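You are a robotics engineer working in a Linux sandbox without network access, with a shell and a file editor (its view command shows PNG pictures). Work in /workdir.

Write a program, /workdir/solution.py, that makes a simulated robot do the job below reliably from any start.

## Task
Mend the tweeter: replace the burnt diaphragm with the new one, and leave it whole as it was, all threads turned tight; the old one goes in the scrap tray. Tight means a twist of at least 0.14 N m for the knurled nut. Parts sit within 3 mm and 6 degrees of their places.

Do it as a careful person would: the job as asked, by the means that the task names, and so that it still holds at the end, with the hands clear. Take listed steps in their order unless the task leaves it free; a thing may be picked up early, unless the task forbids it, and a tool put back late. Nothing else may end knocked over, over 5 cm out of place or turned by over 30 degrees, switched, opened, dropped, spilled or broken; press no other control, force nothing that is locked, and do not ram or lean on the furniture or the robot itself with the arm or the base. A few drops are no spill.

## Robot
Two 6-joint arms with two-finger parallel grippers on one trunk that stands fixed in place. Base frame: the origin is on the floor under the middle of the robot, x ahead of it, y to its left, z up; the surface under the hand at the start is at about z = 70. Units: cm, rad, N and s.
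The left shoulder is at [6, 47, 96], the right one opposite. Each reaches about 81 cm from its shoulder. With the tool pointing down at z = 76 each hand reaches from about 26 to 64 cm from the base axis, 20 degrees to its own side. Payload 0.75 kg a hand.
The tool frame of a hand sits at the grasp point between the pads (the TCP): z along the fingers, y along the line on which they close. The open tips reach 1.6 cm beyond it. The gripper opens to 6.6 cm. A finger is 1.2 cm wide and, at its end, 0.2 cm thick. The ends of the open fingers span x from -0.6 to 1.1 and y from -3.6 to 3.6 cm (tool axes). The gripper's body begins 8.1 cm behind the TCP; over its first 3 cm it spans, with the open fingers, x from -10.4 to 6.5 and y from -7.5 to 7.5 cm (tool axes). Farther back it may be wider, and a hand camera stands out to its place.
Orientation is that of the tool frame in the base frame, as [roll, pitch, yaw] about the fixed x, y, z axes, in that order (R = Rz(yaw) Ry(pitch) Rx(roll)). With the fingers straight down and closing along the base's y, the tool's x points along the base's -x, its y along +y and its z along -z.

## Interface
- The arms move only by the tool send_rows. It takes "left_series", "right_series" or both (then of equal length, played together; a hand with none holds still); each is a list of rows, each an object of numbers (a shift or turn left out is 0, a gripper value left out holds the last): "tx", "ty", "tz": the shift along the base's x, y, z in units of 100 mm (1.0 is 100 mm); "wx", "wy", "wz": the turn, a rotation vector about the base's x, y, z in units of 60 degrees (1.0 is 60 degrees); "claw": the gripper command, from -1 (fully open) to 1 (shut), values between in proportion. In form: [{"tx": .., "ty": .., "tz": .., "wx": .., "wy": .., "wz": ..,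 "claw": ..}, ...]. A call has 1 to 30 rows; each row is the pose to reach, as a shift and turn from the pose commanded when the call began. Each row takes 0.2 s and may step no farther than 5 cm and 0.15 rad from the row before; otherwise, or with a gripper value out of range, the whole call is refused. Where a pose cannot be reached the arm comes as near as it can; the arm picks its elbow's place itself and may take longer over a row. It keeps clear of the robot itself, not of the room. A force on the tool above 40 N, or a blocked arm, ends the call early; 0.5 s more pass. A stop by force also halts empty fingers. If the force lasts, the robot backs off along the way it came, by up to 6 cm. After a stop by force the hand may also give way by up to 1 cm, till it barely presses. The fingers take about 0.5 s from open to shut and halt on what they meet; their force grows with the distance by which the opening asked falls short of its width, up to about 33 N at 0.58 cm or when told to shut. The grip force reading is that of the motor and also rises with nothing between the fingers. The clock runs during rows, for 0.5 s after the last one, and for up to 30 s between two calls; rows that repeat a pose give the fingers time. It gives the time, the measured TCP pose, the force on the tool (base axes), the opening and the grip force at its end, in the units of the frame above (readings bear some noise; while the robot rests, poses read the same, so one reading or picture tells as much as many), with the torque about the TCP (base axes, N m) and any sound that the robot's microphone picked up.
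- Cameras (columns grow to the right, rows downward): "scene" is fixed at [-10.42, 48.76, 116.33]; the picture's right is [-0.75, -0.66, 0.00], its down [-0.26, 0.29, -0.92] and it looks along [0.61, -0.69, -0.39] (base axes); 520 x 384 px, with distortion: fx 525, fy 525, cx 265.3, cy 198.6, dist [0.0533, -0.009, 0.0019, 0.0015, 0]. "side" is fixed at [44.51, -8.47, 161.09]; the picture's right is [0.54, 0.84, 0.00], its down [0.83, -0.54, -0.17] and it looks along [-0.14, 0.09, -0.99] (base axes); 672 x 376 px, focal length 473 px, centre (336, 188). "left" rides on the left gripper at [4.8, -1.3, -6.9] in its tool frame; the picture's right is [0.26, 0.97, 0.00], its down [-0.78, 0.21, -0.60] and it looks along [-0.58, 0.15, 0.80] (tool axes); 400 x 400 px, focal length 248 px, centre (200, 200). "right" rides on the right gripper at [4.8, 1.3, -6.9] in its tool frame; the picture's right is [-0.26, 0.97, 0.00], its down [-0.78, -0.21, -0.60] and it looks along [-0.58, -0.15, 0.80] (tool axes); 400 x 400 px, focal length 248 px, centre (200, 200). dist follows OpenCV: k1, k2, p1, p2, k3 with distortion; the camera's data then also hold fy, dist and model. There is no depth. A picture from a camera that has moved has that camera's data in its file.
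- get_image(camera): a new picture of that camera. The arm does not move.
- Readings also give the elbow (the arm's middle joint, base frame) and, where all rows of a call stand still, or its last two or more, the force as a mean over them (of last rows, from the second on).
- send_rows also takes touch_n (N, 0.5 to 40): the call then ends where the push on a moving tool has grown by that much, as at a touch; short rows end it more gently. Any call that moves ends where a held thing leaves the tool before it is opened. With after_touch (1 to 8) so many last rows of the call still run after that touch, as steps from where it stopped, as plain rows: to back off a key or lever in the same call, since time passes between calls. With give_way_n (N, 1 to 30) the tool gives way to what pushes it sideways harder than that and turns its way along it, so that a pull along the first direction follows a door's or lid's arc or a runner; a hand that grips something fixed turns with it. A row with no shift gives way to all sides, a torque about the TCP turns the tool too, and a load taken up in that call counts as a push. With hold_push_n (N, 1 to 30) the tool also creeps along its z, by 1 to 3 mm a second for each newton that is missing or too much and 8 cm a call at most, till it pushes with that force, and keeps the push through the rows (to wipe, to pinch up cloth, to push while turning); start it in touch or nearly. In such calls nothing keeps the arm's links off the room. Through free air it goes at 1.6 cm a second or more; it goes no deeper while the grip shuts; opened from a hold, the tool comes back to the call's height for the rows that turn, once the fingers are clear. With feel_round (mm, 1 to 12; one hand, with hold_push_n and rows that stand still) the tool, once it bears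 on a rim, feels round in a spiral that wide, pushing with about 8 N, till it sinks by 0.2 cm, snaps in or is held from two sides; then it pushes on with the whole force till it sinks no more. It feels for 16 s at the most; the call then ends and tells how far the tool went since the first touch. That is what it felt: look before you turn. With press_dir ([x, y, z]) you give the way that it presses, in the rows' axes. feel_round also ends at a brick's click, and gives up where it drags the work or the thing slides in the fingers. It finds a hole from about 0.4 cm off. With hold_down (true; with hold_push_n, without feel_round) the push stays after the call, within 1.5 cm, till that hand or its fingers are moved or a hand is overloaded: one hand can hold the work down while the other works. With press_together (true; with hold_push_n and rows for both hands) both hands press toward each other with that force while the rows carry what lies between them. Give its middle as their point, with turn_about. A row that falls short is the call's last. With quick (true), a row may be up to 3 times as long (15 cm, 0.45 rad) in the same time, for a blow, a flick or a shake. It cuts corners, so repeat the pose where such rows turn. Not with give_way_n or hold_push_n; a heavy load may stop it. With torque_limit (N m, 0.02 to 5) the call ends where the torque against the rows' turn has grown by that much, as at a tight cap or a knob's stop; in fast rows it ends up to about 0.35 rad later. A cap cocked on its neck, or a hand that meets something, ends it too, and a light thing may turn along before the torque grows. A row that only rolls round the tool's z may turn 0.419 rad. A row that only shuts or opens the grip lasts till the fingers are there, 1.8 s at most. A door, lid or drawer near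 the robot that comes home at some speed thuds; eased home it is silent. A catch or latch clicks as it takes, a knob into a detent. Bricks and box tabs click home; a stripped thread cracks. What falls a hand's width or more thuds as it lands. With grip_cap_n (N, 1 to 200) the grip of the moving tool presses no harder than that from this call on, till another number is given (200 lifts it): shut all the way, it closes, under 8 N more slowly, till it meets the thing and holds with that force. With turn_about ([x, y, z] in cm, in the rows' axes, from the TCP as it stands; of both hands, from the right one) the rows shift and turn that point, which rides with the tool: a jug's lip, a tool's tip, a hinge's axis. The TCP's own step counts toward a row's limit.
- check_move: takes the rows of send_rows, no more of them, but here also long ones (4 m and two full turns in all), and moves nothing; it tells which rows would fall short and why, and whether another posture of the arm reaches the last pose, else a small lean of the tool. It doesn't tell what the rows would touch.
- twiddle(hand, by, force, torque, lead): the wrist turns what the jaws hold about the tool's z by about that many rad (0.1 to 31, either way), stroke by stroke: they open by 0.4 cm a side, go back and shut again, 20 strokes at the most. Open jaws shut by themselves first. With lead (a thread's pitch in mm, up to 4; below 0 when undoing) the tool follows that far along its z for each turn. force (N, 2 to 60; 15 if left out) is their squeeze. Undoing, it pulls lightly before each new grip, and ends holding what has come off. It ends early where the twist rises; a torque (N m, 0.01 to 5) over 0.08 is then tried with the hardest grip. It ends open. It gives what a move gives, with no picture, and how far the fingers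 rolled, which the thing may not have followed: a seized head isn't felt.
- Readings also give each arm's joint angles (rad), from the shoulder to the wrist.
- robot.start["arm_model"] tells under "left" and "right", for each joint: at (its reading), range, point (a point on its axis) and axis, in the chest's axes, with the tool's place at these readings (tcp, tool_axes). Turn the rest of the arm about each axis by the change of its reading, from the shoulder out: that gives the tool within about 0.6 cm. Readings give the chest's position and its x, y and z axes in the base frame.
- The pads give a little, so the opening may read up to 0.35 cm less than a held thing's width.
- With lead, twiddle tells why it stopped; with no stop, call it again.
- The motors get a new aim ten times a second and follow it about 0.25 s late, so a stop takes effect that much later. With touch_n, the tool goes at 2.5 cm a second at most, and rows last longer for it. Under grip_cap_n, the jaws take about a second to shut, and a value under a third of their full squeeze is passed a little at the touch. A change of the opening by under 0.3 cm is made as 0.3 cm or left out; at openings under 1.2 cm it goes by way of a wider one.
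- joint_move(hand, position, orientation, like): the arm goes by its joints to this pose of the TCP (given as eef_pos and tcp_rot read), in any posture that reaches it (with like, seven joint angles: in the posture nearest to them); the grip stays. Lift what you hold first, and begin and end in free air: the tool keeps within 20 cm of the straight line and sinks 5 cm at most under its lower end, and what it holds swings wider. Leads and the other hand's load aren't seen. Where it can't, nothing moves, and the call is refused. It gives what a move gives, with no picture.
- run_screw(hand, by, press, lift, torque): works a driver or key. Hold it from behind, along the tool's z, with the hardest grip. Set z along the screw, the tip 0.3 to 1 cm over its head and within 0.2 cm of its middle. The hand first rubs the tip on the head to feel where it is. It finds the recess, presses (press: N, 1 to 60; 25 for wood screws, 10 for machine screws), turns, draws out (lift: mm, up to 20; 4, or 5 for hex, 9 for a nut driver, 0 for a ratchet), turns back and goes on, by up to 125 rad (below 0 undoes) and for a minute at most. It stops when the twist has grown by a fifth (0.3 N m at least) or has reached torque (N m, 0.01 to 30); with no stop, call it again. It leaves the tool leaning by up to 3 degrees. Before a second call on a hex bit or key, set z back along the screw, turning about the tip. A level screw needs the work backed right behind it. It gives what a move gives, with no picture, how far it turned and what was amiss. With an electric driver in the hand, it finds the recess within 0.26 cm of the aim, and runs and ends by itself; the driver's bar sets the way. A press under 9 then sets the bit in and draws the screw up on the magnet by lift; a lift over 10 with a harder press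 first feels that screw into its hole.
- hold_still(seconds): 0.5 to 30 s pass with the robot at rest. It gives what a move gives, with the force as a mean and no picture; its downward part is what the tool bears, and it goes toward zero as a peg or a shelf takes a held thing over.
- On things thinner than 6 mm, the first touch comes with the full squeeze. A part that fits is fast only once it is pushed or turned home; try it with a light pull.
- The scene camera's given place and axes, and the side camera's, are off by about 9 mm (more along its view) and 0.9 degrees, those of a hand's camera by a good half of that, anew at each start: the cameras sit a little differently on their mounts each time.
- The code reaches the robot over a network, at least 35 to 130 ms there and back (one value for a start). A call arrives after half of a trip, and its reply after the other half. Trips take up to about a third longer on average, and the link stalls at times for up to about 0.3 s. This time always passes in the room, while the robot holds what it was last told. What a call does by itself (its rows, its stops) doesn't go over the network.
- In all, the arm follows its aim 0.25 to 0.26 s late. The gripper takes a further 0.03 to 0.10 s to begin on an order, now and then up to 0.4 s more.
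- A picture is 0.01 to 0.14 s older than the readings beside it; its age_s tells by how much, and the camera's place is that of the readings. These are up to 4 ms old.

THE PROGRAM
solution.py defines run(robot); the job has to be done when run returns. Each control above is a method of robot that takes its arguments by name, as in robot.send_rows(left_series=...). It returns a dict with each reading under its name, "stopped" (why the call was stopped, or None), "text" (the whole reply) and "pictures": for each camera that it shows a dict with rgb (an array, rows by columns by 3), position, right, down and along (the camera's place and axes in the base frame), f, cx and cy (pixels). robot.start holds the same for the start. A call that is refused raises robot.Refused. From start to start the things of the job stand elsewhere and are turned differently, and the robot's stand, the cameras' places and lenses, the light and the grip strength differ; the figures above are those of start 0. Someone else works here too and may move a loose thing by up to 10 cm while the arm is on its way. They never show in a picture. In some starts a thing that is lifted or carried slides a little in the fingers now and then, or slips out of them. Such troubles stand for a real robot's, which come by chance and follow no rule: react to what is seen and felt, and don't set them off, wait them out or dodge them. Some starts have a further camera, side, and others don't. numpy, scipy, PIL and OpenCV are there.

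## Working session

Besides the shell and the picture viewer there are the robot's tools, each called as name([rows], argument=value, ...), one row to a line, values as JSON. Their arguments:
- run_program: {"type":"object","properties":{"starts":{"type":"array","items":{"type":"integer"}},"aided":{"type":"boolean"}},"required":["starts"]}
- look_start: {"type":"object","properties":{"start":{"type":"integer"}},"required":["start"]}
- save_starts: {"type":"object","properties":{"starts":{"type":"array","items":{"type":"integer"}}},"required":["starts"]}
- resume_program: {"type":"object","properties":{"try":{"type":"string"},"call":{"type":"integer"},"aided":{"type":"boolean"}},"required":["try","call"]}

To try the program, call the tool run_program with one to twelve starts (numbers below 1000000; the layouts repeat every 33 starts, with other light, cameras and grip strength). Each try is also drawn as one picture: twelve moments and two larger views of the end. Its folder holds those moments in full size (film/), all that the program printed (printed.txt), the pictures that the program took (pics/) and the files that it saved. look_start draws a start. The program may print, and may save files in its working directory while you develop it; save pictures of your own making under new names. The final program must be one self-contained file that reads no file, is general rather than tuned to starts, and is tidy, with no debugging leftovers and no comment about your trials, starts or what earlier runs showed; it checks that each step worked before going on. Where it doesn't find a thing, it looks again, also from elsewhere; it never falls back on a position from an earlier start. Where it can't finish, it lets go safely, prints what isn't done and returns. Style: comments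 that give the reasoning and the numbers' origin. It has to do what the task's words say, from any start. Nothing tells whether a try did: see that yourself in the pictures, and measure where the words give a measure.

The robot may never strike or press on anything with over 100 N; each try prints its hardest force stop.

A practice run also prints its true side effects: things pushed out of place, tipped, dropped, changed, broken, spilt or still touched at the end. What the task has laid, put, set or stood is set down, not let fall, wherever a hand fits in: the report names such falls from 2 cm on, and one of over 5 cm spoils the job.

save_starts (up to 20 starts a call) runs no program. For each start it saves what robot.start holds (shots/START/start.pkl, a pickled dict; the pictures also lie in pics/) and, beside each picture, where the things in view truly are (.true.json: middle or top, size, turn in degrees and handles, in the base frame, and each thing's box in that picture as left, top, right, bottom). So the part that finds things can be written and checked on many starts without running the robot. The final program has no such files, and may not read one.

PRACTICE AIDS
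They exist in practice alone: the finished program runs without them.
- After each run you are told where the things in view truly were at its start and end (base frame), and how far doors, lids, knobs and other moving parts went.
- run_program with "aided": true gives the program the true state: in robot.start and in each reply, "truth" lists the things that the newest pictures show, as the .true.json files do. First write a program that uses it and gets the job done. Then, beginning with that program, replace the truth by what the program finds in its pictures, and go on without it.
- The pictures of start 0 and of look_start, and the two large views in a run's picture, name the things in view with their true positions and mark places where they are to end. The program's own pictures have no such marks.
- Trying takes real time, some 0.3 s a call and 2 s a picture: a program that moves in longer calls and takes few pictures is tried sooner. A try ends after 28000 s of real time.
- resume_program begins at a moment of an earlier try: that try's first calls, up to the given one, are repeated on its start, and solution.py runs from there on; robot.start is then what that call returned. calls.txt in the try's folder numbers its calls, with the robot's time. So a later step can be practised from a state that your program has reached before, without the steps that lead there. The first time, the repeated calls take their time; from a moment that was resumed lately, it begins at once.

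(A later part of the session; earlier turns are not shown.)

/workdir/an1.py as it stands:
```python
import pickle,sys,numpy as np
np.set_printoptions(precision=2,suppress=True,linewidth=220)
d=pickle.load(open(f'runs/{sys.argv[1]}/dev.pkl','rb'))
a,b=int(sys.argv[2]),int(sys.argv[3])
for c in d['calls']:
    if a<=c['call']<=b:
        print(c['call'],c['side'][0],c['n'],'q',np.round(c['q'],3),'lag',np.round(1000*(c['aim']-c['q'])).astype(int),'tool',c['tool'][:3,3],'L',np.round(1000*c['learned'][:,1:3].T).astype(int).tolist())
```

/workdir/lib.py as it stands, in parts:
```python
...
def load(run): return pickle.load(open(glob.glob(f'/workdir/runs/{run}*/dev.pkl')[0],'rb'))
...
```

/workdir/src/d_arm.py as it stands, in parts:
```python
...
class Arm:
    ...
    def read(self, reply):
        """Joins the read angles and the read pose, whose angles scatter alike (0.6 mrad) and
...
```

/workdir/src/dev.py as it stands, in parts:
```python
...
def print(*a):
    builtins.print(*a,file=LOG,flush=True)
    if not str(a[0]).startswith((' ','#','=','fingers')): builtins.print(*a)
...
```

```bash
cd /workdir && python3 an1.py 022_start12 296 350; echo; python3 an1.py 022_start12 239 262
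```

```text
297 l 15 q [ 0.88  1.15  0.46 -0.02  1.56 -0.19] lag [ -9 -47  60  10 -33   4] tool [ 0.1   2.8  10.35] L [[-17, -17], [17, 18]]
299 l 2 q [ 0.88  1.14  0.5  -0.01  1.51 -0.19] lag [-11 -84  51  11 -32   5] tool [0.25 2.5  9.88] L [[-20, -25], [25, 21]]
300 l 2 q [ 0.88  1.14  0.5  -0.02  1.51 -0.19] lag [-10 -89  57   8 -25  -3] tool [0.3  2.56 9.91] L [[-24, -25], [25, 25]]
301 l 2 q [ 0.88  1.15  0.48 -0.02  1.52 -0.19] lag [-10 -93  68  15 -40  -4] tool [ 0.34  2.54 10.05] L [[-25, -25], [25, 25]]
302 l 2 q [ 0.88  1.15  0.48 -0.02  1.52 -0.19] lag [ -7 -97  77  17 -49  -1] tool [ 0.36  2.51 10.1 ] L [[-25, -25], [25, 25]]
303 l 2 q [ 0.88  1.15  0.48 -0.01  1.52 -0.19] lag [ -7 -94  74  11 -46   2] tool [ 0.25  2.36 10.17] L [[-25, -25], [25, 25]]
304 l 2 q [ 0.88  1.15  0.48 -0.02  1.52 -0.19] lag [ -7 -94  75   7 -45   4] tool [ 0.49  2.47 10.19] L [[-25, -25], [25, 25]]
305 l 2 q [ 0.87  1.15  0.47 -0.01  1.52 -0.19] lag [ -9 -96  83  13 -46   7] tool [ 0.46  2.3  10.33] L [[-25, -25], [25, 25]]
306 l 3 q [ 0.87  1.16  0.46 -0.01  1.53 -0.19] lag [ -5 -62  96   8 -46   3] tool [0.46 2.36 9.91] L [[-25, -25], [25, 25]]
307 l 2 q [ 0.87  1.16  0.47 -0.01  1.53 -0.19] lag [  -5 -107   87   11  -49    2] tool [0.41 2.5  9.77] L [[-25, -25], [25, 25]]
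308 l 2 q [ 0.87  1.15  0.48 -0.02  1.52 -0.19] lag [ -5 -95  66  17 -33   3] tool [0.41 2.5  9.86] L [[-25, -25], [25, 25]]
310 l 2 q [ 0.88  1.16  0.48 -0.02  1.52 -0.2 ] lag [  -5 -103   85   19  -51   -1] tool [0.42 2.53 9.98] L [[-25, -25], [25, 25]]
311 l 2 q [ 0.88  1.16  0.47 -0.01  1.52 -0.2 ] lag [  -5 -105   91   17  -53    3] tool [ 0.45  2.47 10.02] L [[-25, -25], [25, 25]]
312 l 2 q [ 0.88  1.15  0.48 -0.01  1.52 -0.2 ] lag [  -5 -100   81   11  -48    6] tool [ 0.43  2.47 10.06] L [[-25, -25], [25, 25]]
313 l 2 q [ 0.88  1.16  0.47 -0.01  1.52 -0.2 ] lag [ -5 -99  82  11 -47   6] tool [ 0.44  2.46 10.09] L [[-25, -25], [25, 25]]
314 l 2 q [ 0.88  1.15  0.49 -0.01  1.51 -0.2 ] lag [ -5 -92  66  11 -36   1] tool [ 0.44  2.46 10.04] L [[-25, -25], [25, 25]]
315 l 2 q [ 0.88  1.15  0.49 -0.01  1.51 -0.2 ] lag [ -5 -93  68  10 -37   1] tool [ 0.45  2.45 10.06] L [[-25, -25], [25, 25]]
316 l 2 q [ 0.88  1.15  0.49 -0.01  1.51 -0.2 ] lag [ -5 -92  66  11 -36   0] tool [ 0.44  2.45 10.09] L [[-25, -25], [25, 25]]
317 l 2 q [ 0.88  1.16  0.45 -0.01  1.53 -0.21] lag [  -5 -104  108   10  -56    4] tool [ 0.65  2.2  10.64] L [[-25, -25], [25, 25]]
318 l 3 q [ 0.88  1.16  0.46 -0.01  1.51 -0.2 ] lag [ -5 -54  80  10 -37   6] tool [ 0.73  2.12 10.42] L [[-25, -25], [25, 25]]
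319 l 3 q [ 0.88  1.16  0.47 -0.02  1.52 -0.2 ] lag [ -5 -54  76  14 -35   3] tool [0.5  2.46 9.85] L [[-25, -25], [25, 25]]
321 l 2 q [ 0.88  1.15  0.48 -0.01  1.52 -0.2 ] lag [  -6 -101   77   11  -44    2] tool [0.26 2.42 9.87] L [[-25, -25], [25, 25]]
322 l 2 q [ 0.88  1.16  0.47 -0.02  1.52 -0.2 ] lag [  -6 -101   81   10  -45    2] tool [0.49 2.56 9.95] L [[-25, -25], [25, 25]]
323 l 2 q [ 0.88  1.15  0.49 -0.01  1.51 -0.2 ] lag [ -6 -91  63  16 -34   0] tool [ 0.37  2.44 10.02] L [[-25, -25], [25, 25]]
324 l 2 q [ 0.88  1.15  0.48 -0.01  1.51 -0.2 ] lag [ -6 -92  65  11 -35  -3] tool [ 0.39  2.41 10.06] L [[-25, -25], [25, 25]]
325 l 2 q [ 0.88  1.15  0.48 -0.01  1.51 -0.21] lag [ -6 -97  78  10 -45   3] tool [ 0.38  2.4  10.1 ] L [[-25, -25], [25, 25]]
326 l 2 q [ 0.88  1.15  0.48 -0.01  1.52 -0.2 ] lag [ -6 -97  78  10 -46   6] tool [ 0.4   2.4  10.14] L [[-25, -25], [25, 25]]
327 l 2 q [ 0.88  1.15  0.48 -0.01  1.52 -0.2 ] lag [ -6 -95  76  10 -44   4] tool [ 0.41  2.38 10.18] L [[-25, -25], [25, 25]]
328 l 2 q [ 0.88  1.15  0.49 -0.01  1.51 -0.2 ] lag [ -6 -89  64  10 -36   4] tool [ 0.42  2.38 10.2 ] L [[-25, -25], [25, 25]]
329 l 3 q [ 0.87  1.16  0.47 -0.01  1.52 -0.2 ] lag [ -5 -57  77  11 -39   3] tool [0.34 2.54 9.64] L [[-25, -25], [25, 25]]
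330 l 2 q [ 0.87  1.16  0.48 -0.01  1.52 -0.2 ] lag [  -5 -105   76   10  -39    3] tool [0.32 2.52 9.6 ] L [[-25, -25], [25, 25]]
331 l 7 q [ 0.88  1.21  0.39 -0.01  1.55 -0.2 ] lag [ -5 -69 108  14 -56   4] tool [0.65 2.22 9.16] L [[-25, -25], [25, 25]]
332 l 4 q [ 0.88  1.22  0.38 -0.02  1.54 -0.2 ] lag [ -5 -37  39  12 -21   4] tool [0.81 2.   8.97] L [[-25, -25], [25, 25]]
333 l 4 q [ 0.88  1.21  0.4  -0.02  1.52 -0.2 ] lag [ -5 -17  -3  12   0   3] tool [0.96 1.86 8.95] L [[-25, -25], [25, 25]]
335 l 8 q [ 0.87  1.17  0.49 -0.01  1.48 -0.2 ] lag [ -3 -50  79  13 -19   6] tool [0.57 2.35 8.62] L [[-25, -25], [25, 25]]
337 l 6 q [ 0.87  1.15  0.47 -0.02  1.54 -0.2 ] lag [  -3 -106   81    6  -43   11] tool [ 0.41  2.6  10.44] L [[-25, -25], [25, 25]]
339 l 3 q [ 0.87  1.14  0.49 -0.01  1.52 -0.2 ] lag [ -4 -50  76  11 -42   4] tool [ 0.33  2.51 10.18] L [[-25, -25], [25, 25]]
340 l 2 q [ 0.87  1.15  0.48 -0.02  1.52 -0.2 ] lag [  -4 -103   86    8  -50    5] tool [ 0.46  2.55 10.15] L [[-25, -25], [25, 25]]
341 l 2 q [ 0.87  1.14  0.49 -0.02  1.51 -0.2 ] lag [ -5 -98  78  18 -43  10] tool [ 0.49  2.53 10.17] L [[-25, -25], [25, 25]]
342 l 2 q [ 0.88  1.15  0.48 -0.01  1.52 -0.19] lag [  -5 -106   95   10  -54    5] tool [ 0.32  2.35 10.22] L [[-25, -25], [25, 25]]
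343 l 2 q [ 0.87  1.14  0.49 -0.01  1.51 -0.2 ] lag [ -5 -96  76   5 -42   1] tool [ 0.41  2.44 10.25] L [[-25, -25], [25, 25]]
344 l 2 q [ 0.88  1.14  0.5  -0.02  1.51 -0.2 ] lag [ -5 -93  70   9 -37   1] tool [ 0.43  2.42 10.28] L [[-25, -25], [25, 25]]
345 l 2 q [ 0.88  1.14  0.5  -0.02  1.51 -0.2 ] lag [ -5 -92  69   9 -37   1] tool [ 0.43  2.42 10.3 ] L [[-25, -25], [25, 25]]
346 l 3 q [ 0.88  1.14  0.5  -0.02  1.51 -0.19] lag [ -5 -98  81  10 -42   0] tool [ 0.38  2.48 10.25] L [[-25, -25], [25, 25]]
347 l 2 q [ 0.88  1.15  0.48 -0.02  1.52 -0.19] lag [ -6 -99  86  10 -52   0] tool [ 0.39  2.45 10.37] L [[-25, -25], [25, 25]]
348 l 3 q [ 0.88  1.16  0.48 -0.02  1.52 -0.2 ] lag [ -5 -67  92  10 -50   1] tool [0.28 2.61 9.63] L [[-25, -25], [25, 25]]
350 l 2 q [ 0.88  1.16  0.46 -0.02  1.53 -0.2 ] lag [  -6 -117  110   10  -56    4] tool [ 0.38  2.43 10.02] L [[-25, -25], [25, 25]]

240 r 14 q [ 0.87  0.91  0.98 -0.07  1.22 -0.23] lag [ -2 -13  -4   0  -3  -2] tool [-0.02 -2.94  9.73] L [[2, -1], [2, 1]]
242 r 2 q [ 0.87  0.92  0.96 -0.07  1.22 -0.22] lag [ -1 -11  -8  -2  -8   0] tool [ 0.14 -2.81  9.24] L [[1, -3], [5, 2]]
244 r 2 q [ 0.87  0.92  0.96 -0.07  1.22 -0.23] lag [  0 -32  -1  -1  -3  -1] tool [ 0.1  -2.91  9.22] L [[1, -3], [5, 2]]
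246 r 6 q [ 0.87  0.93  0.97 -0.07  1.21 -0.22] lag [ 0 -2 -5 -2  2 -1] tool [ 0.02 -3.02  8.63] L [[1, -3], [5, 2]]
247 r 4 q [ 0.87  0.93  0.97 -0.07  1.21 -0.22] lag [ 0 -5 -3 -2  0 -1] tool [ 0.03 -3.    8.57] L [[1, -3], [5, 2]]
248 r 4 q [ 0.87  0.94  0.97 -0.07  1.21 -0.23] lag [-1 -9 -1 -1 -1 -1] tool [ 0.02 -3.    8.36] L [[1, -3], [5, 2]]
250 r 4 q [ 0.87  0.93  0.99 -0.08  1.18 -0.22] lag [  0  -7   6  -3 -10  -2] tool [ 0.04 -3.    7.95] L [[1, -3], [5, 2]]
253 r 3 q [ 0.87  0.93  0.99 -0.08  1.18  2.84] lag [ -1 -33  -1   0  -4  -6] tool [ 0.02 -3.    7.84] L [[1, -3], [5, 2]]
255 r 2 q [ 0.87  0.94  0.97 -0.07  1.21 -2.85] lag [ -2  -4 -16  -1   3   0] tool [-0.12 -2.96  8.22] L [[1, -3], [5, 2]]
256 r 2 q [ 0.87  0.94  0.97 -0.09  1.21 -2.85] lag [ -1 -31  -3   1  -3  -2] tool [ 0.   -3.09  8.15] L [[3, 1], [0, 0]]
257 r 1 q [ 0.87  0.94  0.97 -0.09  1.21 -2.85] lag [  0 -29  -4  -2  -2   0] tool [ 0.02 -3.08  8.16] L [[3, 1], [0, 0]]
259 r 2 q [ 0.87  0.94  0.97 -0.08  1.2  -2.85] lag [ 0 -5 -3 -2 -9  0] tool [ 0.01 -2.99  8.15] L [[3, 1], [0, 0]]
261 r 3 q [ 0.88  0.94  0.97 -0.09  1.2   2.84] lag [  0 -29  -4  -1  -1  -5] tool [ 0.02 -2.97  8.03] L [[3, 1], [0, 0]]
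```

```bash
cd /workdir && python3 an1.py 022_start12 0 298 | grep " l " | cut -c1-170; sed -n 1,12p runs/022_start12/calls.txt | cut -c1-200; ls runs/022_start12
```

```text
18 l 8 q [ 1.13  0.34  1.34 -0.16  1.4   0.9 ] lag [  0  -4 -11  -2  -5   0] tool [28.82  6.07 99.31] L [[0, 0], [0, 0]]
20 l 2 q [ 1.12  0.34  1.34 -0.15  1.39  0.9 ] lag [ -2 -24  -2  -2  -9  -4] tool [28.96  5.99 99.3 ] L [[0, 1], [1, 0]]
22 l 5 q [ 0.92  0.54  0.89 -0.02  1.78  0.65] lag [-7 -8 -9  7  4 -8] tool [-8.56  9.15 31.9 ] L [[0, 1], [1, 0]]
24 l 6 q [ 0.91  0.98  0.56 -0.01  1.58  0.89] lag [ -2  13 -45  -2  13   1] tool [-1.81  1.42 18.13] L [[0, -1], [2, 1]]
26 l 11 q [ 0.89  1.1   0.52 -0.02  1.49  2.06] lag [ -3  -9 -10   2  -3   6] tool [-0.15  1.29 11.81] L [[3, 7], [-6, -2]]
28 l 18 q [ 0.91  1.1   0.53 -0.01  1.44 -0.03] lag [  1  -6 -16   2   4  -1] tool [-0.25  0.23 11.97] L [[1, 4], [-2, -1]]
30 l 8 q [ 0.92  0.54  0.89 -0.01  1.8   0.64] lag [  5 -50  -1   2  -3   4] tool [-8.46  9.47 32.19] L [[1, 4], [-2, -1]]
32 l 11 q [ 0.61 -0.18  2.07 -0.02  1.33  0.59] lag [ -5 -30   7   2  -9  -2] tool [-15.02  32.53  26.43] L [[0, 3], [-2, -1]]
78 l 13 q [ 0.88  1.15  0.51 -0.02  1.53  0.32] lag [  2 -17   7   0  -6  -4] tool [-0.04  2.92  9.4 ] L [[0, 3], [-1, 1]]
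80 l 4 q [ 0.88  1.16  0.55 -0.02  1.48  0.32] lag [ -2  -4 -11  -4   2   0] tool [-0.19  3.07  7.6 ] L [[-2, -3], [7, 4]]
82 l 2 q [ 0.88  1.16  0.56 -0.02  1.47  0.32] lag [  0 -33  -7  -1   2   2] tool [-0.05  3.08  7.45] L [[0, 1], [4, -3]]
83 l 2 q [ 0.88  1.16  0.55 -0.02  1.48  0.33] lag [ -1   2 -32   4  19   3] tool [-0.04  3.06  7.54] L [[0, 1], [4, -3]]
84 l 1 q [ 0.88  1.16  0.55 -0.02  1.48  0.33] lag [ -1 -27 -13  -1   4  -1] tool [-0.13  3.1   7.48] L [[2, 6], [-4, -6]]
86 l 2 q [ 0.88  1.16  0.53 -0.02  1.49 -2.84] lag [ -1  -1 -21   2   8   2] tool [-0.08  3.12  7.7 ] L [[2, 6], [-4, -6]]
87 l 1 q [ 0.88  1.16  0.53 -0.02  1.5  -2.84] lag [ -1 -27 -10  -1   1   0] tool [-0.16  3.09  7.76] L [[2, 7], [-7, -7]]
108 l 2 q [ 0.87  1.14  0.54 -0.01  1.5   2.84] lag [  0 -47 -16   0   7  -2] tool [-0.06  3.1   8.98] L [[2, 7], [-7, -7]]
109 l 4 q [ 0.87  1.13  0.52 -0.01  1.53  2.84] lag [ -1 -62   2   2  -7   0] tool [-0.04  3.07 10.15] L [[2, 7], [-7, -7]]
111 l 24 q [ 0.89  0.69  1.56 -0.02  0.96  0.35] lag [ 2 -4  3  0 -6 -4] tool [-8.6  12.54  5.66] L [[2, 7], [-7, -7]]
113 l 3 q [ 0.88  0.72  1.54 -0.01  0.96  0.34] lag [-2 -6 -9  2  0 -4] tool [-8.47 12.45  4.46] L [[2, 7], [-5, -4]]
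114 l 3 q [ 0.88  0.75  1.54 -0.01  0.93  0.34] lag [ 1 -6  3 -3 -4  2] tool [-8.58 12.66  3.12] L [[2, 7], [-5, -4]]
115 l 2 q [ 0.88  0.76  1.54 -0.01  0.92  0.34] lag [ 4 -5 -7 -3 -4  3] tool [-8.61 12.66  2.59] L [[2, 7], [-5, -4]]
116 l 3 q [ 0.88  0.77  1.54 -0.01  0.92  0.34] lag [  1   6  -9  -2 -13  -1] tool [-8.59 12.66  2.33] L [[2, 7], [-5, -4]]
117 l 3 q [ 0.88  0.77  1.54 -0.01  0.91  0.34] lag [  1  12  -9   2 -16  -1] tool [-8.56 12.62  2.33] L [[2, 7], [-5, -4]]
118 l 3 q [ 0.88  0.78  1.54 -0.01  0.91  0.34] lag [ -1 -32  -8   5   1   0] tool [-8.68 12.81  1.83] L [[2, 7], [-5, -4]]
119 l 4 q [ 0.88  0.73  1.55 -0.01  0.96  0.34] lag [ -1 -44  -2   2   7   0] tool [-8.74 12.86  3.95] L [[2, 7], [-5, -4]]
121 l 12 q [ 0.61 -0.18  2.08 -0.01  1.32  0.59] lag [ -4 -26   4   1   3   6] tool [-14.63  32.71  26.46] L [[1, 7], [-6, -5]]
154 l 9 q [ 0.73  0.67  1.23 -0.01  1.34  0.71] lag [  4 -16   1  -1  -5  12] tool [-0.31 14.89 15.68] L [[3, 7], [-5, -3]]
156 l 14 q [0.84 1.05 0.73 0.17 1.25 2.33] lag [  4 -15  -5  -8  -3  20] tool [0.02 0.64 9.19] L [[0, 0], [3, 0]]
158 l 7 q [0.84 1.12 0.74 0.18 1.18 2.31] lag [  1 -21  22  -8 -11  10] tool [0.06 0.56 4.96] L [[-1, -3], [5, 1]]
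159 l 2 q [0.84 1.12 0.72 0.18 1.19 2.31] lag [  0 -42  20  -6 -12  11] tool [0.05 0.53 5.16] L [[-3, -7], [8, 9]]
160 l 2 q [0.84 1.12 0.74 0.18 1.18 2.32] lag [  1 -69  30 -11 -17  15] tool [0.03 0.6  4.94] L [[-3, -7], [8, 9]]
162 l 2 q [0.84 1.12 0.72 0.18 1.2  2.32] lag [  0 -45  29  -3 -17   7] tool [0.12 0.5  5.33] L [[-7, -9], [11, 16]]
163 l 2 q [0.84 1.12 0.74 0.19 1.17 2.31] lag [  2 -72  33 -14 -16  15] tool [0.07 0.59 4.95] L [[-7, -9], [11, 16]]
164 l 2 q [0.84 1.12 0.74 0.19 1.18 2.31] lag [  2 -45  18  -9 -10  17] tool [0.01 0.7  4.99] L [[-11, -11], [14, 23]]
165 l 3 q [0.84 1.12 0.73 0.19 1.19 2.31] lag [  2 -46  25  -7 -16  12] tool [0.14 0.65 5.22] L [[-11, -11], [14, 23]]
166 l 13 q [0.84 1.05 0.72 0.19 1.26 2.33] lag [  2 -64  -3 -13   2  16] tool [0.16 0.55 9.87] L [[-11, -11], [14, 23]]
168 l 29 q [ 0.8   0.94  0.94 -0.22  1.53 -0.76] lag [ -6 -17   8   8  -4   3] tool [ 0.95 14.49  9.56] L [[-11, -11], [14, 23]]
170 l 4 q [ 0.8   1.02  0.93 -0.22  1.45 -0.74] lag [ -7 -24   9   8  -8   4] tool [ 1.33 14.01  5.42] L [[-11, -11], [11, 15]]
172 l 2 q [ 0.8   1.02  0.93 -0.22  1.46 -0.74] lag [  0 -41  12   3   0   9] tool [ 1.25 14.26  5.47] L [[-12, -14], [16, 17]]
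173 l 3 q [ 0.79  1.02  0.95 -0.21  1.43 -0.75] lag [ -6 -16   9  10  -2   0] tool [ 1.07 14.32  4.43] L [[-12, -14], [16, 17]]
174 l 3 q [ 0.8   1.05  0.93 -0.21  1.42 -0.75] lag [ -3 -24  10   9 -12   3] tool [ 1.2  14.16  3.42] L [[-12, -14], [16, 17]]
175 l 3 q [ 0.79  1.06  0.94 -0.22  1.4  -0.75] lag [ -5 -19  17   6  -7   3] tool [ 1.21 14.36  2.5 ] L [[-12, -14], [16, 17]]
176 l 4 q [ 0.79  1.08  0.92 -0.22  1.4  -0.75] lag [ -1 -15  10  11 -14   7] tool [ 1.4  14.13  2.26] L [[-12, -14], [16, 17]]
177 l 3 q [ 0.8   1.08  0.92 -0.22  1.4  -0.74] lag [ -2 -44  17   4  -8   6] tool [ 1.46 14.1   2.26] L [[-12, -14], [16, 17]]
178 l 5 q [ 0.79  1.03  0.93 -0.23  1.44 -0.75] lag [  0 -67  23   5  -1   1] tool [ 1.54 14.21  5.06] L [[-12, -14], [16, 17]]
180 l 15 q [ 0.73  0.66  1.22 -0.01  1.35  0.7 ] lag [ -4 -69  33   5 -26  11] tool [-0.22 15.11 16.01] L [[-15, -15], [16, 18]]
182 l 9 q [ 0.62 -0.18  2.09 -0.02  1.31  0.6 ] lag [-11 -44   9   2   3  -2] tool [-15.05  32.73  25.78] L [[-18, -16], [18, 23]]
287 l 12 q [ 0.89  0.73  1.54 -0.03  0.95  0.36] lag [ -4 -19   6   8 -16  -9] tool [-8.55 12.36  4.03] L [[-15, -15], [15, 16]]
289 l 4 q [ 0.88  0.78  1.54 -0.02  0.91  0.35] lag [ -7 -24  15  10 -25  -3] tool [-8.58 12.76  1.74] L [[-15, -15], [17, 16]]
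290 l 2 q [ 0.88  0.78  1.54 -0.01  0.91  0.35] lag [ -4 -43  14   5 -17   4] tool [-8.57 12.55  1.71] L [[-16, -17], [17, 16]]
291 l 2 q [ 0.88  0.78  1.54 -0.03  0.91  0.35] lag [ -2 -63  24   3 -16   8] tool [-8.38 12.71  1.87] L [[-16, -17], [17, 16]]
292 l 2 q [ 0.88  0.78  1.53 -0.01  0.92  0.35] lag [ -5 -42  17   8 -18  -2] tool [-8.58 12.52  1.97] L [[-17, -17], [17, 18]]
294 l 3 q [ 0.88  0.78  1.53 -0.01  0.92  0.35] lag [ -4 -42  14   7 -11   0] tool [-8.52 12.54  1.99] L [[-17, -17], [17, 18]]
295 l 5 q [ 0.88  0.75  1.53 -0.01  0.95  0.35] lag [ -4 -64  24   4 -10   2] tool [-8.6  12.64  3.13] L [[-17, -17], [17, 18]]
297 l 15 q [ 0.88  1.15  0.46 -0.02  1.56 -0.19] lag [ -9 -47  60  10 -33   4] tool [ 0.1   2.8  10.35] L [[-17, -17], [17, 18]]
1 1.5 s joint_move
2 3.1 s joint_move
3 5.3 s send_rows
4 5.5 s get_image
5 6.6 s send_rows
6 6.7 s get_image
7 9.0 s send_rows
8 9.1 s get_image
9 11.1 s send_rows
10 11.2 s get_image
11 14.1 s send_rows
12 14.1 s get_image
calls.txt
dev.pkl
film
film.png
log.txt
pics
printed.txt
solution.py
```

```bash
cd /workdir && grep -n "STOPPED\|checkpoint" runs/022_start8/log.txt | cut -c1-140; python3 an1.py 022_start8 100 330 | grep " l " | cut -c1-170 | head -70
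```

```text
1:=== checkpoint 0 at call 0 t=None
19:=== checkpoint 1 at call 31 t=42.0
58:=== checkpoint 2 at call 76 t=131.2
105:=== checkpoint 3 at call 156 t=256.6
122:=== checkpoint 4 at call 177 t=290.6
144:=== checkpoint 5 at call 202 t=326.4
172:=== checkpoint 6 at call 234 t=366.2
197:=== checkpoint 7 at call 256 t=395.7
245:   #310 t=492.5 STOPPED stopped in row 4 (right hand): the torque grew by the amount asked; the commanded pose is now the measured one
250:=== checkpoint 8 at call 314 t=495.6
290:   #401 t=588.1 STOPPED stopped in row 8 (left hand): the torque grew by the amount asked; the commanded pose is now the measured one
105 l 2 q [ 0.89  1.17  0.52 -0.03  1.47 -2.84] lag [  0 -43   3   1  -6   1] tool [-0.    2.99  7.67] L [[-4, -6], [12, 9]]
106 l 2 q [ 0.89  1.15  0.55 -0.03  1.47 -2.84] lag [ -1 -47 -12   1   2   0] tool [-0.14  3.15  7.97] L [[-4, -6], [14, 9]]
107 l 2 q [ 0.89  1.15  0.57 -0.03  1.45 -2.84] lag [  0 -29 -18   0   7   0] tool [-0.2   3.23  7.55] L [[3, -3], [11, 2]]
108 l 2 q [ 0.89  1.16  0.53 -0.03  1.47 -2.84] lag [ 0 -9 -8  1  0  1] tool [-0.06  3.06  7.89] L [[3, -3], [11, 2]]
109 l 1 q [ 0.89  1.16  0.53 -0.03  1.48 -2.84] lag [  0 -33   4   0  -6   0] tool [-0.08  3.07  7.95] L [[3, -2], [7, 1]]
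113 l 2 q [ 0.89  1.17  0.51 -0.03  1.49 -2.83] lag [ -1 -17  15   2 -11  -2] tool [-0.07  3.05  7.93] L [[3, -2], [7, 1]]
114 l 1 q [ 0.89  1.17  0.52 -0.03  1.48 -2.83] lag [  0 -34  -3   0  -1   0] tool [-0.14  3.1   7.73] L [[2, -5], [9, 6]]
115 l 2 q [ 0.89  1.18  0.49 -0.03  1.5  -2.83] lag [ -1 -67  44   2 -31  -2] tool [-0.07  2.9   8.27] L [[2, -5], [9, 6]]
116 l 2 q [ 0.89  1.16  0.53 -0.03  1.47 -2.83] lag [ -2 -59  12   0  -8  -5] tool [-0.11  2.94  7.91] L [[-4, -7], [12, 13]]
117 l 2 q [ 0.89  1.16  0.55 -0.04  1.46 -2.83] lag [  0 -34 -11   0   7   1] tool [-0.02  3.09  7.59] L [[-4, -7], [11, 11]]
118 l 2 q [ 0.89  1.16  0.55 -0.03  1.46 -2.83] lag [ -2 -12 -21   3  11  -3] tool [-0.15  3.01  7.63] L [[-4, -7], [11, 11]]
119 l 2 q [ 0.89  1.16  0.54 -0.03  1.46 -2.83] lag [ -2 -12 -26   0  17  -5] tool [-0.15  3.    7.64] L [[-3, -5], [4, 8]]
120 l 2 q [ 0.89  1.16  0.53 -0.03  1.48 -2.83] lag [ -3 -14 -19   0  12  -4] tool [-0.12  2.97  7.92] L [[-3, -5], [-4, 5]]
121 l 1 q [ 0.89  1.17  0.5  -0.03  1.49 -2.83] lag [  0 -41  21   0 -15  -1] tool [-0.03  2.86  8.41] L [[-3, -5], [-5, 4]]
122 l 2 q [ 0.89  1.16  0.53 -0.03  1.48 -2.83] lag [ -1 -55   3   0  -7  -5] tool [-0.14  3.05  8.09] L [[-3, -5], [-5, 4]]
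123 l 2 q [ 0.89  1.16  0.52 -0.04  1.48 -2.83] lag [  0 -37   1   2  -2  -1] tool [0.12 2.96 8.2 ] L [[-1, -4], [-6, 1]]
124 l 2 q [ 0.89  1.16  0.54 -0.03  1.48 -2.83] lag [-2 -9 -5  5  5 -7] tool [-0.25  3.17  7.96] L [[-1, -4], [-6, 1]]
125 l 2 q [ 0.89  1.16  0.52 -0.03  1.47 -2.83] lag [  0 -38   2  -4  -8  -2] tool [-0.01  2.89  8.05] L [[0, -2], [-9, -4]]
126 l 2 q [ 0.89  1.16  0.52 -0.03  1.48 -2.83] lag [  0 -32 -11   0   7  -2] tool [-0.04  2.94  8.11] L [[0, -2], [-9, -4]]
127 l 1 q [ 0.89  1.16  0.51 -0.03  1.48 -2.83] lag [  0 -34   0   0  -5  -2] tool [0.04 2.83 8.38] L [[0, -2], [-9, -4]]
128 l 2 q [ 0.89  1.16  0.55 -0.03  1.46 -2.83] lag [ -3 -28 -23   3  13  -9] tool [-0.15  2.96  7.68] L [[0, -2], [-9, -4]]
129 l 2 q [ 0.89  1.16  0.54 -0.03  1.46 -2.84] lag [ -2  -6 -43   0  25  -4] tool [-0.16  2.98  7.76] L [[0, -2], [-12, -11]]
130 l 2 q [ 0.89  1.17  0.49 -0.03  1.5  -2.83] lag [ -3 -16  -1   0  -3   1] tool [-0.04  2.82  8.46] L [[1, 1], [-19, -14]]
131 l 2 q [ 0.89  1.15  0.53 -0.03  1.48 -2.83] lag [ -3 -46 -15   0   4  -3] tool [-0.06  2.9   8.4 ] L [[0, -3], [-12, -11]]
132 l 2 q [ 0.89  1.16  0.51 -0.03  1.49 -2.83] lag [ -3 -11  -9   0   2  -2] tool [-0.01  2.82  8.39] L [[5, -1], [-13, -15]]
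133 l 2 q [ 0.89  1.16  0.52 -0.03  1.48 -2.83] lag [ -3 -29  -8   0   0  -2] tool [-0.08  2.92  8.13] L [[4, -2], [-5, -12]]
134 l 1 q [ 0.89  1.16  0.51 -0.03  1.49 -2.83] lag [  0 -35   1   0  -6  -2] tool [-0.03  2.85  8.34] L [[4, -2], [-5, -12]]
143 l 2 q [ 0.89  1.16  0.51 -0.03  1.49  2.83] lag [  0 -63   9  -1  -7  -1] tool [0.13 2.94 8.67] L [[4, -2], [-5, -12]]
144 l 5 q [ 0.89  1.15  0.48 -0.03  1.52  2.83] lag [  0 -71  18   0 -14  -2] tool [0.19 2.89 9.88] L [[4, -2], [-5, -12]]
146 l 27 q [ 0.9   0.68  1.57 -0.04  0.93  0.36] lag [-3 -5 -4  2 -7 -9] tool [-8.71 12.48  5.98] L [[4, -2], [-5, -12]]
148 l 2 q [ 0.9   0.7   1.52 -0.01  1.    0.34] lag [ -7  -6 -14   3   0  -7] tool [-8.8  12.35  5.94] L [[4, -2], [-5, -10]]
149 l 3 q [ 0.89  0.72  1.52 -0.01  0.98  0.34] lag [-6 -4 -1  1 -6 -4] tool [-8.6  12.38  5.11] L [[5, -1], [-3, -9]]
150 l 3 q [ 0.9   0.74  1.52 -0.01  0.96  0.34] lag [-5 -6 -2  1 -4 -5] tool [-8.61 12.4   4.2 ] L [[5, -1], [-3, -9]]
151 l 3 q [ 0.89  0.76  1.52 -0.01  0.94  0.34] lag [-3 -5 -9  1 -8 -5] tool [-8.62 12.53  3.28] L [[5, -1], [-3, -9]]
152 l 2 q [ 0.89  0.77  1.52 -0.01  0.94  0.34] lag [-3 -5 -8  1 -8 -5] tool [-8.6  12.53  2.92] L [[5, -1], [-3, -9]]
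153 l 4 q [ 0.89  0.78  1.52 -0.01  0.92  0.34] lag [-3 -1 -9  1 -6 -6] tool [-8.56 12.45  2.3 ] L [[5, -1], [-3, -9]]
154 l 3 q [ 0.89  0.78  1.52 -0.01  0.92  0.34] lag [ -3 -24 -11   2   1  -4] tool [-8.55 12.44  2.29] L [[5, -1], [-3, -9]]
155 l 4 q [ 0.89  0.73  1.52 -0.01  0.95  0.34] lag [ -3 -43  -5   1   9  -2] tool [-8.47 12.35  4.42] L [[5, -1], [-3, -9]]
157 l 12 q [ 0.62 -0.17  2.06 -0.03  1.28  0.6 ] lag [ -6 -29   2  -2   6   2] tool [-14.21  32.27  26.26] L [[4, -1], [-3, -9]]
179 l 8 q [ 0.74  0.63  1.26 -0.03  1.29  0.72] lag [  3  -6 -12  -1   1   3] tool [-0.32 15.15 16.21] L [[3, -2], [-2, -6]]
181 l 13 q [ 0.86  1.04  0.74  0.15  1.21 -0.78] lag [  4  -6 -25   2   7  -3] tool [0.09 0.39 9.46] L [[3, -1], [-1, -5]]
183 l 2 q [ 0.86  1.04  0.74  0.17  1.21 -0.79] lag [ -1 -32 -13   2   2   2] tool [-0.07  0.25  9.39] L [[4, 2], [-7, -8]]
184 l 7 q [ 0.86  1.1   0.74  0.15  1.13 -0.8 ] lag [ 0 -2 -8  4 -2 -3] tool [ 0.26 -0.16  5.8 ] L [[4, 2], [-7, -8]]
185 l 2 q [ 0.86  1.1   0.76  0.16  1.13 -0.8 ] lag [ -3  -1 -10   5   6  -1] tool [-0.1   0.15  5.12] L [[6, 5], [-1, -6]]
187 l 3 q [ 0.86  1.11  0.76  0.16  1.13 -0.79] lag [ -1 -28  -9   3   1  -3] tool [-0.07  0.15  5.14] L [[6, 7], [-3, -10]]
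188 l 13 q [ 0.86  1.04  0.74  0.15  1.21 -0.78] lag [  0 -51 -16  -1   5   6] tool [-0.08  0.17  9.67] L [[6, 7], [-3, -10]]
190 l 15 q [ 0.8   0.64  1.49 -0.27  0.88  0.93] lag [ -4 -46   0  -3   3   3] tool [ 0.87 14.87 10.11] L [[6, 7], [-3, -10]]
192 l 5 q [ 0.79  0.73  1.5  -0.29  0.78  0.96] lag [ 1 -4  1 -9 -5  8] tool [ 0.87 15.02  5.46] L [[5, 6], [-2, -7]]
194 l 3 q [ 0.79  0.75  1.5  -0.3   0.76  0.97] lag [ 3 -5 -7 -1 -3  5] tool [ 0.91 15.11  4.36] L [[4, 4], [-1, -5]]
195 l 3 q [ 0.79  0.78  1.5  -0.31  0.74  0.98] lag [ 0 -3 -9 -4 -2  6] tool [ 0.85 15.1   3.26] L [[4, 4], [-1, -5]]
196 l 3 q [ 0.79  0.8   1.49 -0.31  0.74  0.98] lag [  1 -10  -3  -8 -14  13] tool [ 0.91 15.05  2.47] L [[4, 4], [-1, -5]]
197 l 3 q [ 0.79  0.8   1.49 -0.31  0.72  0.99] lag [  1   3   5  -9 -13  12] tool [ 1.02 14.93  2.3 ] L [[4, 4], [-1, -5]]
198 l 3 q [ 0.8   0.8   1.49 -0.31  0.72  0.98] lag [ -3 -24  -6  -2   3   3] tool [ 1.   14.8   2.31] L [[4, 4], [-1, -5]]
199 l 5 q [ 0.8   0.74  1.49 -0.29  0.78  0.95] lag [ -1 -46   0  -4   4   2] tool [ 0.95 14.74  5.29] L [[4, 4], [-1, -5]]
201 l 7 q [ 0.74  0.64  1.26 -0.03  1.28  0.73] lag [ -1 -44 -17   0   9   2] tool [-0.16 15.15 15.81] L [[4, 4], [-1, -4]]
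203 l 9 q [ 0.62 -0.19  2.07 -0.03  1.29  0.6 ] lag [  0 -14   0   1  -4   7] tool [-14.28  32.71  26.46] L [[4, 4], [-3, -5]]
316 l 12 q [ 0.9   0.71  1.56 -0.03  0.91  0.37] lag [  1  11 -26  -2  -7  -1] tool [-8.68 12.59  4.17] L [[11, 7], [-3, -5]]
318 l 2 q [ 0.9   0.72  1.57 -0.04  0.89  0.37] lag [  0 -13 -18   0   0   4] tool [-8.49 12.64  4.01] L [[13, 12], [-9, -7]]
319 l 4 q [ 0.9   0.76  1.56 -0.03  0.85  0.36] lag [ -1  13 -34  -1   3   8] tool [-8.53 12.62  1.92] L [[13, 12], [-9, -7]]
320 l 2 q [ 0.9   0.76  1.56 -0.03  0.85  0.36] lag [  0 -11 -15  -2  -7   6] tool [-8.45 12.55  1.95] L [[14, 15], [-15, -10]]
322 l 2 q [ 0.9   0.76  1.56 -0.03  0.85  0.36] lag [  0 -11 -18  -3  -2   6] tool [-8.44 12.55  1.94] L [[14, 15], [-15, -10]]
323 l 3 q [ 0.9   0.76  1.56 -0.03  0.85  0.36] lag [  0 -11 -19  -4   1   7] tool [-8.49 12.6   1.89] L [[14, 15], [-15, -10]]
324 l 5 q [ 0.9   0.74  1.57 -0.03  0.87  0.36] lag [  0 -31 -16  -3   9   7] tool [-8.68 12.83  2.88] L [[14, 15], [-15, -10]]
326 l 15 q [ 0.89  1.13  0.53 -0.03  1.5  -0.17] lag [ -1   9 -41   1  14   5] tool [-0.07  3.19  9.61] L [[14, 15], [-15, -10]]
328 l 2 q [ 0.89  1.13  0.52 -0.03  1.5  -0.17] lag [  0 -18 -16   0  -5   6] tool [0.02 3.07 9.79] L [[15, 16], [-22, -12]]
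329 l 2 q [ 0.89  1.13  0.53 -0.02  1.49 -0.18] lag [ -1  16 -43  -1  10   0] tool [0.06 2.86 9.71] L [[15, 16], [-22, -12]]
330 l 2 q [ 0.89  1.13  0.55 -0.02  1.48 -0.19] lag [ -1  19 -65  -3  26   3] tool [-0.15  3.14  9.01] L [[16, 21], [-25, -14]]
```

```bash
cd /workdir && grep -n "STOPPED" runs/022_start12/log.txt | cut -c1-200; cat > an2.py <<'E'
import pickle,sys,glob,numpy as np,re
np.set_printoptions(precision=2,suppress=True,linewidth=220)
for r in sorted(glob.glob(f'runs/{sys.argv[1]}*')):
    d=pickle.load(open(r+'/dev.pkl','rb'))
    stops=[int(m) for m in re.findall(r'#(\d+) t=\S+ STOPPED',open(r+'/log.txt').read())]
    print(r,'stops',stops)
    for s in 'rl':
        cs=[c for c in d['calls'] if c['side'][0]==s]
        print('  ',s,' '.join(f"{c['call']}:{int(1000*np.abs(c['learned']).max())}" for c in cs[::max(1,len(cs)//14)]))
E
python3 an2.py 022
```

```text
103:   #128 t=236.0 STOPPED stopped in row 6 (right hand): the held thing left the tool; the commanded pose is now the measured one
250:   #281 t=492.0 STOPPED stopped in row 4 (right hand): the torque grew by the amount asked; the commanded pose is now the measured one
runs/022_start1 stops [356, 441]
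   r 3:0 23:11 53:3 87:2 197:5 210:5 249:5 262:5 277:3 291:3 307:4 323:4 342:3 451:7 490:8 507:9
   l 30:0 100:7 114:5 138:5 153:13 168:5 184:5 222:5 362:4 379:13 402:25 420:23 438:24 483:8 519:15
runs/022_start10 stops []
   r 3:0 9:8 15:3 35:5 39:5 66:5 71:5 74:5 78:4 104:4 109:4 112:4 115:4 121:6 126:6 129:6 133:6
   l 18:0 22:5 26:5 30:5 134:3 138:5 140:6 143:6 145:6 149:4 152:5 154:5 156:3 158:3 160:3 162:3 164:3 166:3
runs/022_start11 stops [275, 327]
   r 3:0 17:2 41:2 69:2 78:5 130:8 139:7 172:4 185:4 195:6 207:4 214:4 224:4 235:4 250:3 277:3
   l 18:0 30:2 88:2 118:2 145:3 156:5 163:5 288:5 297:6 329:6 339:7 358:9 377:6 397:5 418:5
runs/022_start12 stops [128, 281]
   r 3:0 17:8 60:6 72:9 125:9 136:4 146:3 183:4 197:3 207:4 221:4 232:2 242:4 255:4 283:2
   l 18:0 116:6 176:17 307:25 330:25 355:25 380:25 403:25 427:25 449:25 473:25 497:25 520:25 545:11 572:15
runs/022_start13 stops [261, 316]
   r 3:0 17:2 41:3 71:4 125:5 135:6 144:4 177:4 189:4 199:4 211:3 222:4 235:5 322:2 339:8 379:6
   l 18:0 30:2 84:5 112:5 120:2 149:7 159:7 167:6 274:6 283:5 296:5 340:8 360:6 388:9 408:3
runs/022_start14 stops [265, 323]
   r 3:0 17:2 62:8 71:8 130:7 140:3 173:5 185:3 195:3 207:4 218:5 229:6 245:5 331:6 362:9
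   l 18:0 30:3 81:6 94:6 115:6 122:6 153:9 162:9 271:9 279:5 288:6 308:6 326:8 359:7 382:8 401:9
runs/022_start15 stops [276, 335]
   r 3:0 11:4 33:3 39:3 53:3 68:4 74:2 79:1 181:3 187:13 194:13 199:13 231:7 236:6 244:6 253:6 259:5
   l 18:0 83:8 107:4 127:5 140:13 154:3 169:4 209:6 225:5 294:11 311:9 343:11 367:7 387:7 415:6
runs/022_start3 stops [278, 325]
   r 3:0 5:3 7:2 9:7 11:13 13:7 15:10 17:2 161:3 163:2 164:3 166:3 167:3 169:3 171:2 172:2 173:2 174:2 175:2 176:2 179:2
   l 18:0 40:4 76:4 115:4 132:8 151:2 186:3 203:6 221:3 240:2 281:5 305:4 354:4 375:6 412:3
runs/022_start5 stops [293, 350]
   r 3:0 60:5 78:4 96:7 123:7 144:4 159:3 204:3 222:5 240:6 260:5 296:4 314:5 352:3 414:3
   l 18:0 24:4 30:4 164:5 168:11 172:10 177:8 181:8 184:8 369:8 374:12 377:11 390:10 415:4 419:3 423:6 437:3 442:5
runs/022_start6 stops [746, 795]
   r 3:0 7:1 11:6 15:6 194:4 241:5 287:6 334:3 381:4 427:4 472:6 517:6 562:6 607:8 653:5
   l 18:0 123:5 176:6 224:16 272:16 320:14 368:8 416:5 464:6 512:6 561:9 614:13 662:6 751:4 881:4
runs/022_start7 stops [281, 332]
   r 3:0 38:10 74:9 111:8 127:5 167:4 183:5 197:3 215:8 232:5 251:4 292:5 321:8 409:10 447:4
   l 18:0 22:1 26:8 30:5 139:5 143:4 146:5 149:5 153:5 155:5 157:5 160:5 380:10 383:14 385:23 404:21 451:24 455:25
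runs/022_start8 stops [310, 401]
   r 3:0 17:9 54:8 71:7 160:6 169:14 178:9 214:3 222:7 232:3 244:2 255:3 267:4 276:7 290:4
   l 18:0 94:13 121:7 149:9 195:5 331:25 351:25 371:25 391:25 415:12 441:10 484:15 511:7 550:8
```

```bash
cd /workdir && awk '/checkpoint 3/{f=1} f' runs/022_start10/log.txt | cut -c1-220 | head -60; grep -h "in the hand" runs/022_*/log.txt | grep -v PLAN | awk '{print}' | grep -E "NOT SEEN|d\[ *-?0\.[0-9]+ +-?0\.[0-9]* +-?0\.[2-9]" | cut -c1-200 | head -40
```

```text
=== checkpoint 3 at call 116 t=220.1
 #116 t=220.1 PLAN cover aside: right grasp yaw 90 lean 0 -> [ -6.9 -16.5   0. ] y-0.0 t0.0 aside
   #118 t=223.9 pic 24 r magnet 0.98/66 innov mm [0.1 0.3 0. ] deg [ 0. -0.  0.]
   #120 t=225.9 pic 25 r magnet 0.98/45 innov mm [0.1 0.  0.1] deg [ 0.  0. -0.]
   #121 t=227.3 shut tool [-0.08  0.18  6.09] w4.7 g32.5 F[0.7, 0.8, -1.7] M[0.03, -0.02, -0.03] lag[  1 -27 -11   1   3   0]
   #122 t=230.0 push to [-0.08  0.18  9.69] tool [-0.09  0.24  9.81] w4.7 g32.5 F[0.6, 1.0, -4.5] M[0.15, -0.14, 0.06] lag[  1 -46 -17  -1   7   2]
   #123 t=230.0 pic 26 r magnet 1.00/50 innov mm [ 0.5 -0.   0. ] deg [-0.  0. -0.]
   #123 t=230.0 pic 26 cover (in the hand) 1.00/75 [-0.05  0.05  7.83] y0.0 t0.3 d[-0.   -0.01  0.01]  true [-0.1   0.1   7.85] y-0 t0
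 #123 t=230.0 PLAN cover aside: right grasp yaw 90 lean 0 -> [ -6.9 -16.5   0. ] y-0.0 t0.0 aside
   #125 t=235.6 pic 27 cover (in the hand) 1.00/75 [ -6.91 -16.34   3.48] y0.1 t0.2 d[-0.  0. -0.]  true [ -7.   -16.4    3.35] y-0 t0
   #126 t=237.0 push to [ -6.9  -16.32   4.46] tool [ -6.97 -16.31   4.33] w4.7 g33.3 F[0.1, 0.0, 1.3] M[0.0, -0.03, -0.02] lag[-5 -5  3  1 -5 -5]
   #127 t=238.2 push to [ -6.9  -16.32   3.33] tool [ -7.02 -16.45   3.17] w4.7 g33.5 F[-3.0, -4.3, 2.5] M[-0.15, 0.06, 0.05] lag[  0  -5  -6  -4 -11   7]
   #128 t=239.5 push to [ -6.9  -16.32   2.48] tool [ -7.04 -16.46   2.35] w4.7 g33.4 F[-3.1, -4.2, 2.5] M[-0.13, 0.1, 0.0] lag[  0  -4  -6  -5 -12   5]
   #129 t=240.9 push to [ -6.9  -16.32   1.73] tool [ -6.98 -16.43   2.05] w4.7 g33.1 F[-8.7, -11.2, 19.8] M[-0.11, -0.33, 0.01] lag[  0   9  -7  -5 -22   4]
   #132 t=243.6 pic 28 cover (aside) 1.00/90 [ -7.02 -16.62   0.07] y-0.2 t0.3 d[-0.03  0.01  0.07]  true [ -7.1  -16.6   -0.05] y-0 t0
=== checkpoint 4 at call 132 t=243.6
 #132 t=243.6 PLAN burnt diaphragm in the tray: left grasp yaw -90 lean 0 -> [ 0.97 14.94  0.49] y-0.1 t0.0 in the tray
   #135 t=251.1 pic 29 l magnet 1.00/36 innov mm [-0.7 -1.7 -0.2] deg [ 0.   0.  -0.1]
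   #135 t=251.1 pic 29 scrap tray (aside) 1.00/81 [ 1.06 14.95 -0.11] y-0.0 t0.3 d[ 0.1   0.01 -0.19]  true [ 1. 15. -0.] y-0 t0
   #137 t=254.5 pic 30 l magnet 1.00/71 innov mm [1.  0.3 0.4] deg [-0.1 -0.1 -0. ]
   #138 t=255.8 settle True calls 1 miss mm [ 0.7  0.6 -2.8] deg [ 0.7 -0.7 -0.4]
   #141 t=259.9 settle True calls 2 miss mm [-0.5 -1.4  0.9] deg [-0.2 -0.   0.1]
   #142 t=259.9 pic 31 l magnet 0.98/49 innov mm [-0.2  0.3  0.2] deg [-0.2  0.1  0. ]
   #143 t=261.1 settle True calls 1 miss mm [0.2 0.4 0.7] deg [ 0.6 -0.4 -0. ]
   #144 t=262.9 shut tool [ 0.04 -0.41  5.27] w4.67 g33.5 F[-2.1, 3.0, -0.2] M[-0.13, -0.05, 0.01] lag[ -1 -29   1   2  -7   0]
   #145 t=266.1 push to [ 0.04 -0.41  9.77] tool [ 0.07 -0.43  9.96] w4.67 g32.7 F[2.1, -4.7, -3.3] M[-0.16, -0.1, -0.03] lag[ -1 -50 -12   3   6  -1]
   #146 t=266.1 pic 32 l magnet 1.00/45 innov mm [-0.   0.4  0.1] deg [-0.1  0.  -0.1]
   #146 t=266.1 pic 32 burnt diaphragm (in the hand) 0.86/71 [ 0.06 -0.03  8.19] y-0.2 t0.6 d[ 0.   -0.04  0.28]  true [0.   0.   8.15] y-0 t0
 #146 t=266.1 PLAN burnt diaphragm in the tray: left grasp yaw -90 lean 0 -> [ 1.06 14.95  0.29] y-0.0 t0.0 in the tray
   #148 t=269.2 pic 33 scrap tray (aside) 1.00/23 [ 1.16 14.96 -0.03] y0.0 t0.0 d[0.1  0.01 0.08]  true [ 1. 15. -0.] y-0 t0
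   #150 t=270.9 pic 34 burnt diaphragm (in the hand) 0.42/72 0.61/71 NOT SEEN at [ 0.99 14.91  3.65] y-0.0 t0.1  true [ 0.9  14.9   2.95] y-0 t0
   #151 t=272.3 push to [ 1.07 14.57  4.43] tool [ 1.09 14.44  4.47] w4.67 g32.7 F[-2.6, 1.9, 2.6] M[0.15, 0.09, 0.01] lag[ -5  -3 -11   5  -1  -5]
   #152 t=273.6 push to [ 1.07 14.57  3.47] tool [ 1.12 14.43  3.49] w4.67 g33.1 F[1.1, -0.2, 1.4] M[0.17, 0.11, -0.01] lag[-3 -2 -6  2  2  0]
   #153 t=274.8 push to [ 1.07 14.57  2.58] tool [ 1.09 14.47  2.88] w4.67 g32.9 F[-3.6, 4.1, 8.9] M[0.31, 0.01, 0.04] lag[-2  5 -8  1 -5  1]
   #154 t=276.4 push to [ 1.07 14.57  1.83] tool [ 1.34 14.14  2.85] w4.67 g33.0 F[-4.3, 5.0, 16.8] M[0.38, 0.46, -0.02] lag[ -2  20 -12   0  -5   3]
Looking again: the scrap tray is not under the hand.
Stopped: no hand can bring the burnt diaphragm aside. Not done: scrap the burnt diaphragm, fit the new diaphragm, fit the cover, run down the right nut, run down the left nut, tighten the nuts, check the scrap tray.
While letting go: no hand can bring the burnt diaphragm aside.
   #157 t=283.3 push to [ 1.24 14.18  7.85] tool [ 1.26 14.27  7.84] w4.67 g33.1 F[-2.8, 3.8, 2.1] M[0.16, 0.11, 0.03] lag[  1  -1 -15  -2  -3   7]
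   #158 t=284.5 push to [ 1.24 14.18  6.84] tool [ 1.41 14.07  6.83] w4.67 g33.4 F[0.5, -1.2, 3.1] M[0.11, 0.18, 0.01] lag[ 2 -2 -7  1  6  3]
   #159 t=285.8 push to [ 1.24 14.18  5.83] tool [ 1.37 14.13  5.8 ] w4.67 g32.9 F[-0.6, 0.3, 1.6] M[0.1, 0.17, 0.0] lag[ 1 -3 -7  2  2  2]
   #160 t=287.0 push to [ 1.24 14.18  4.8 ] tool [ 1.4  14.08  4.86] w4.67 g33.0 F[0.5, 0.1, 1.8] M[0.13, 0.17, 0.04] lag[ 1 -1 -7  2  4  0]
   #161 t=288.2 push to [ 1.24 14.18  3.85] tool [ 1.3  14.19  3.77] w4.67 g33.3 F[-3.2, 4.3, 2.2] M[0.16, 0.12, 0.03] lag[  0  -5 -11   2  -4   0]
   #162 t=289.5 push to [ 1.24 14.18  2.77] tool [ 1.31 14.11  2.91] w4.67 g33.2 F[-1.6, 1.9, 6.2] M[0.09, 0.06, 0.02] lag[ 0  0 -6 -1 -4  0]
   #163 t=290.7 push to [ 1.24 14.18  1.78] tool [ 1.59 13.78  2.84] w4.67 g33.0 F[-5.7, 7.2, 19.1] M[0.16, 0.31, 0.0] lag[  1  20 -11  -3  -7   2]
end 296.6
   #150 t=270.9 pic 34 burnt diaphragm (in the hand) 0.42/72 0.61/71 NOT SEEN at [ 0.99 14.91  3.65] y-0.0 t0.1  true [ 0.9  14.9   2.95] y-0 t0
   #167 t=298.2 pic 35 burnt diaphragm (in the hand) 0.95/73 [ 0.14 -0.19  8.13] y0.5 t0.7 d[ 0.01 -0.07  0.28]  true [ 0.1  -0.2   8.05] y-0 t1
   #170 t=282.9 pic 27 cover (in the hand) 0.61/82 0.94/80 [ -7.53 -10.38   2.78] y149.9 t0.9 d[-0.02 -0.01 -0.49]  true [ -7.7  -10.4    2.65] y150 t1
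   #398 t=583.0 pic 74 left nut (in the hand) 0.70/33 0.47/38 NOT SEEN at [-0.74  3.94  6.48] y-30.0 t2.1  true [-0.7  3.8  6.6] y-72 t20
   #400 t=585.1 pic 75 left nut (in the hand) 0.53/38 0.53/38 NOT SEEN at [-0.73  3.94  5.55] y-30.1 t2.8  true [-0.87  3.89  5.8 ] y-72 t32
```

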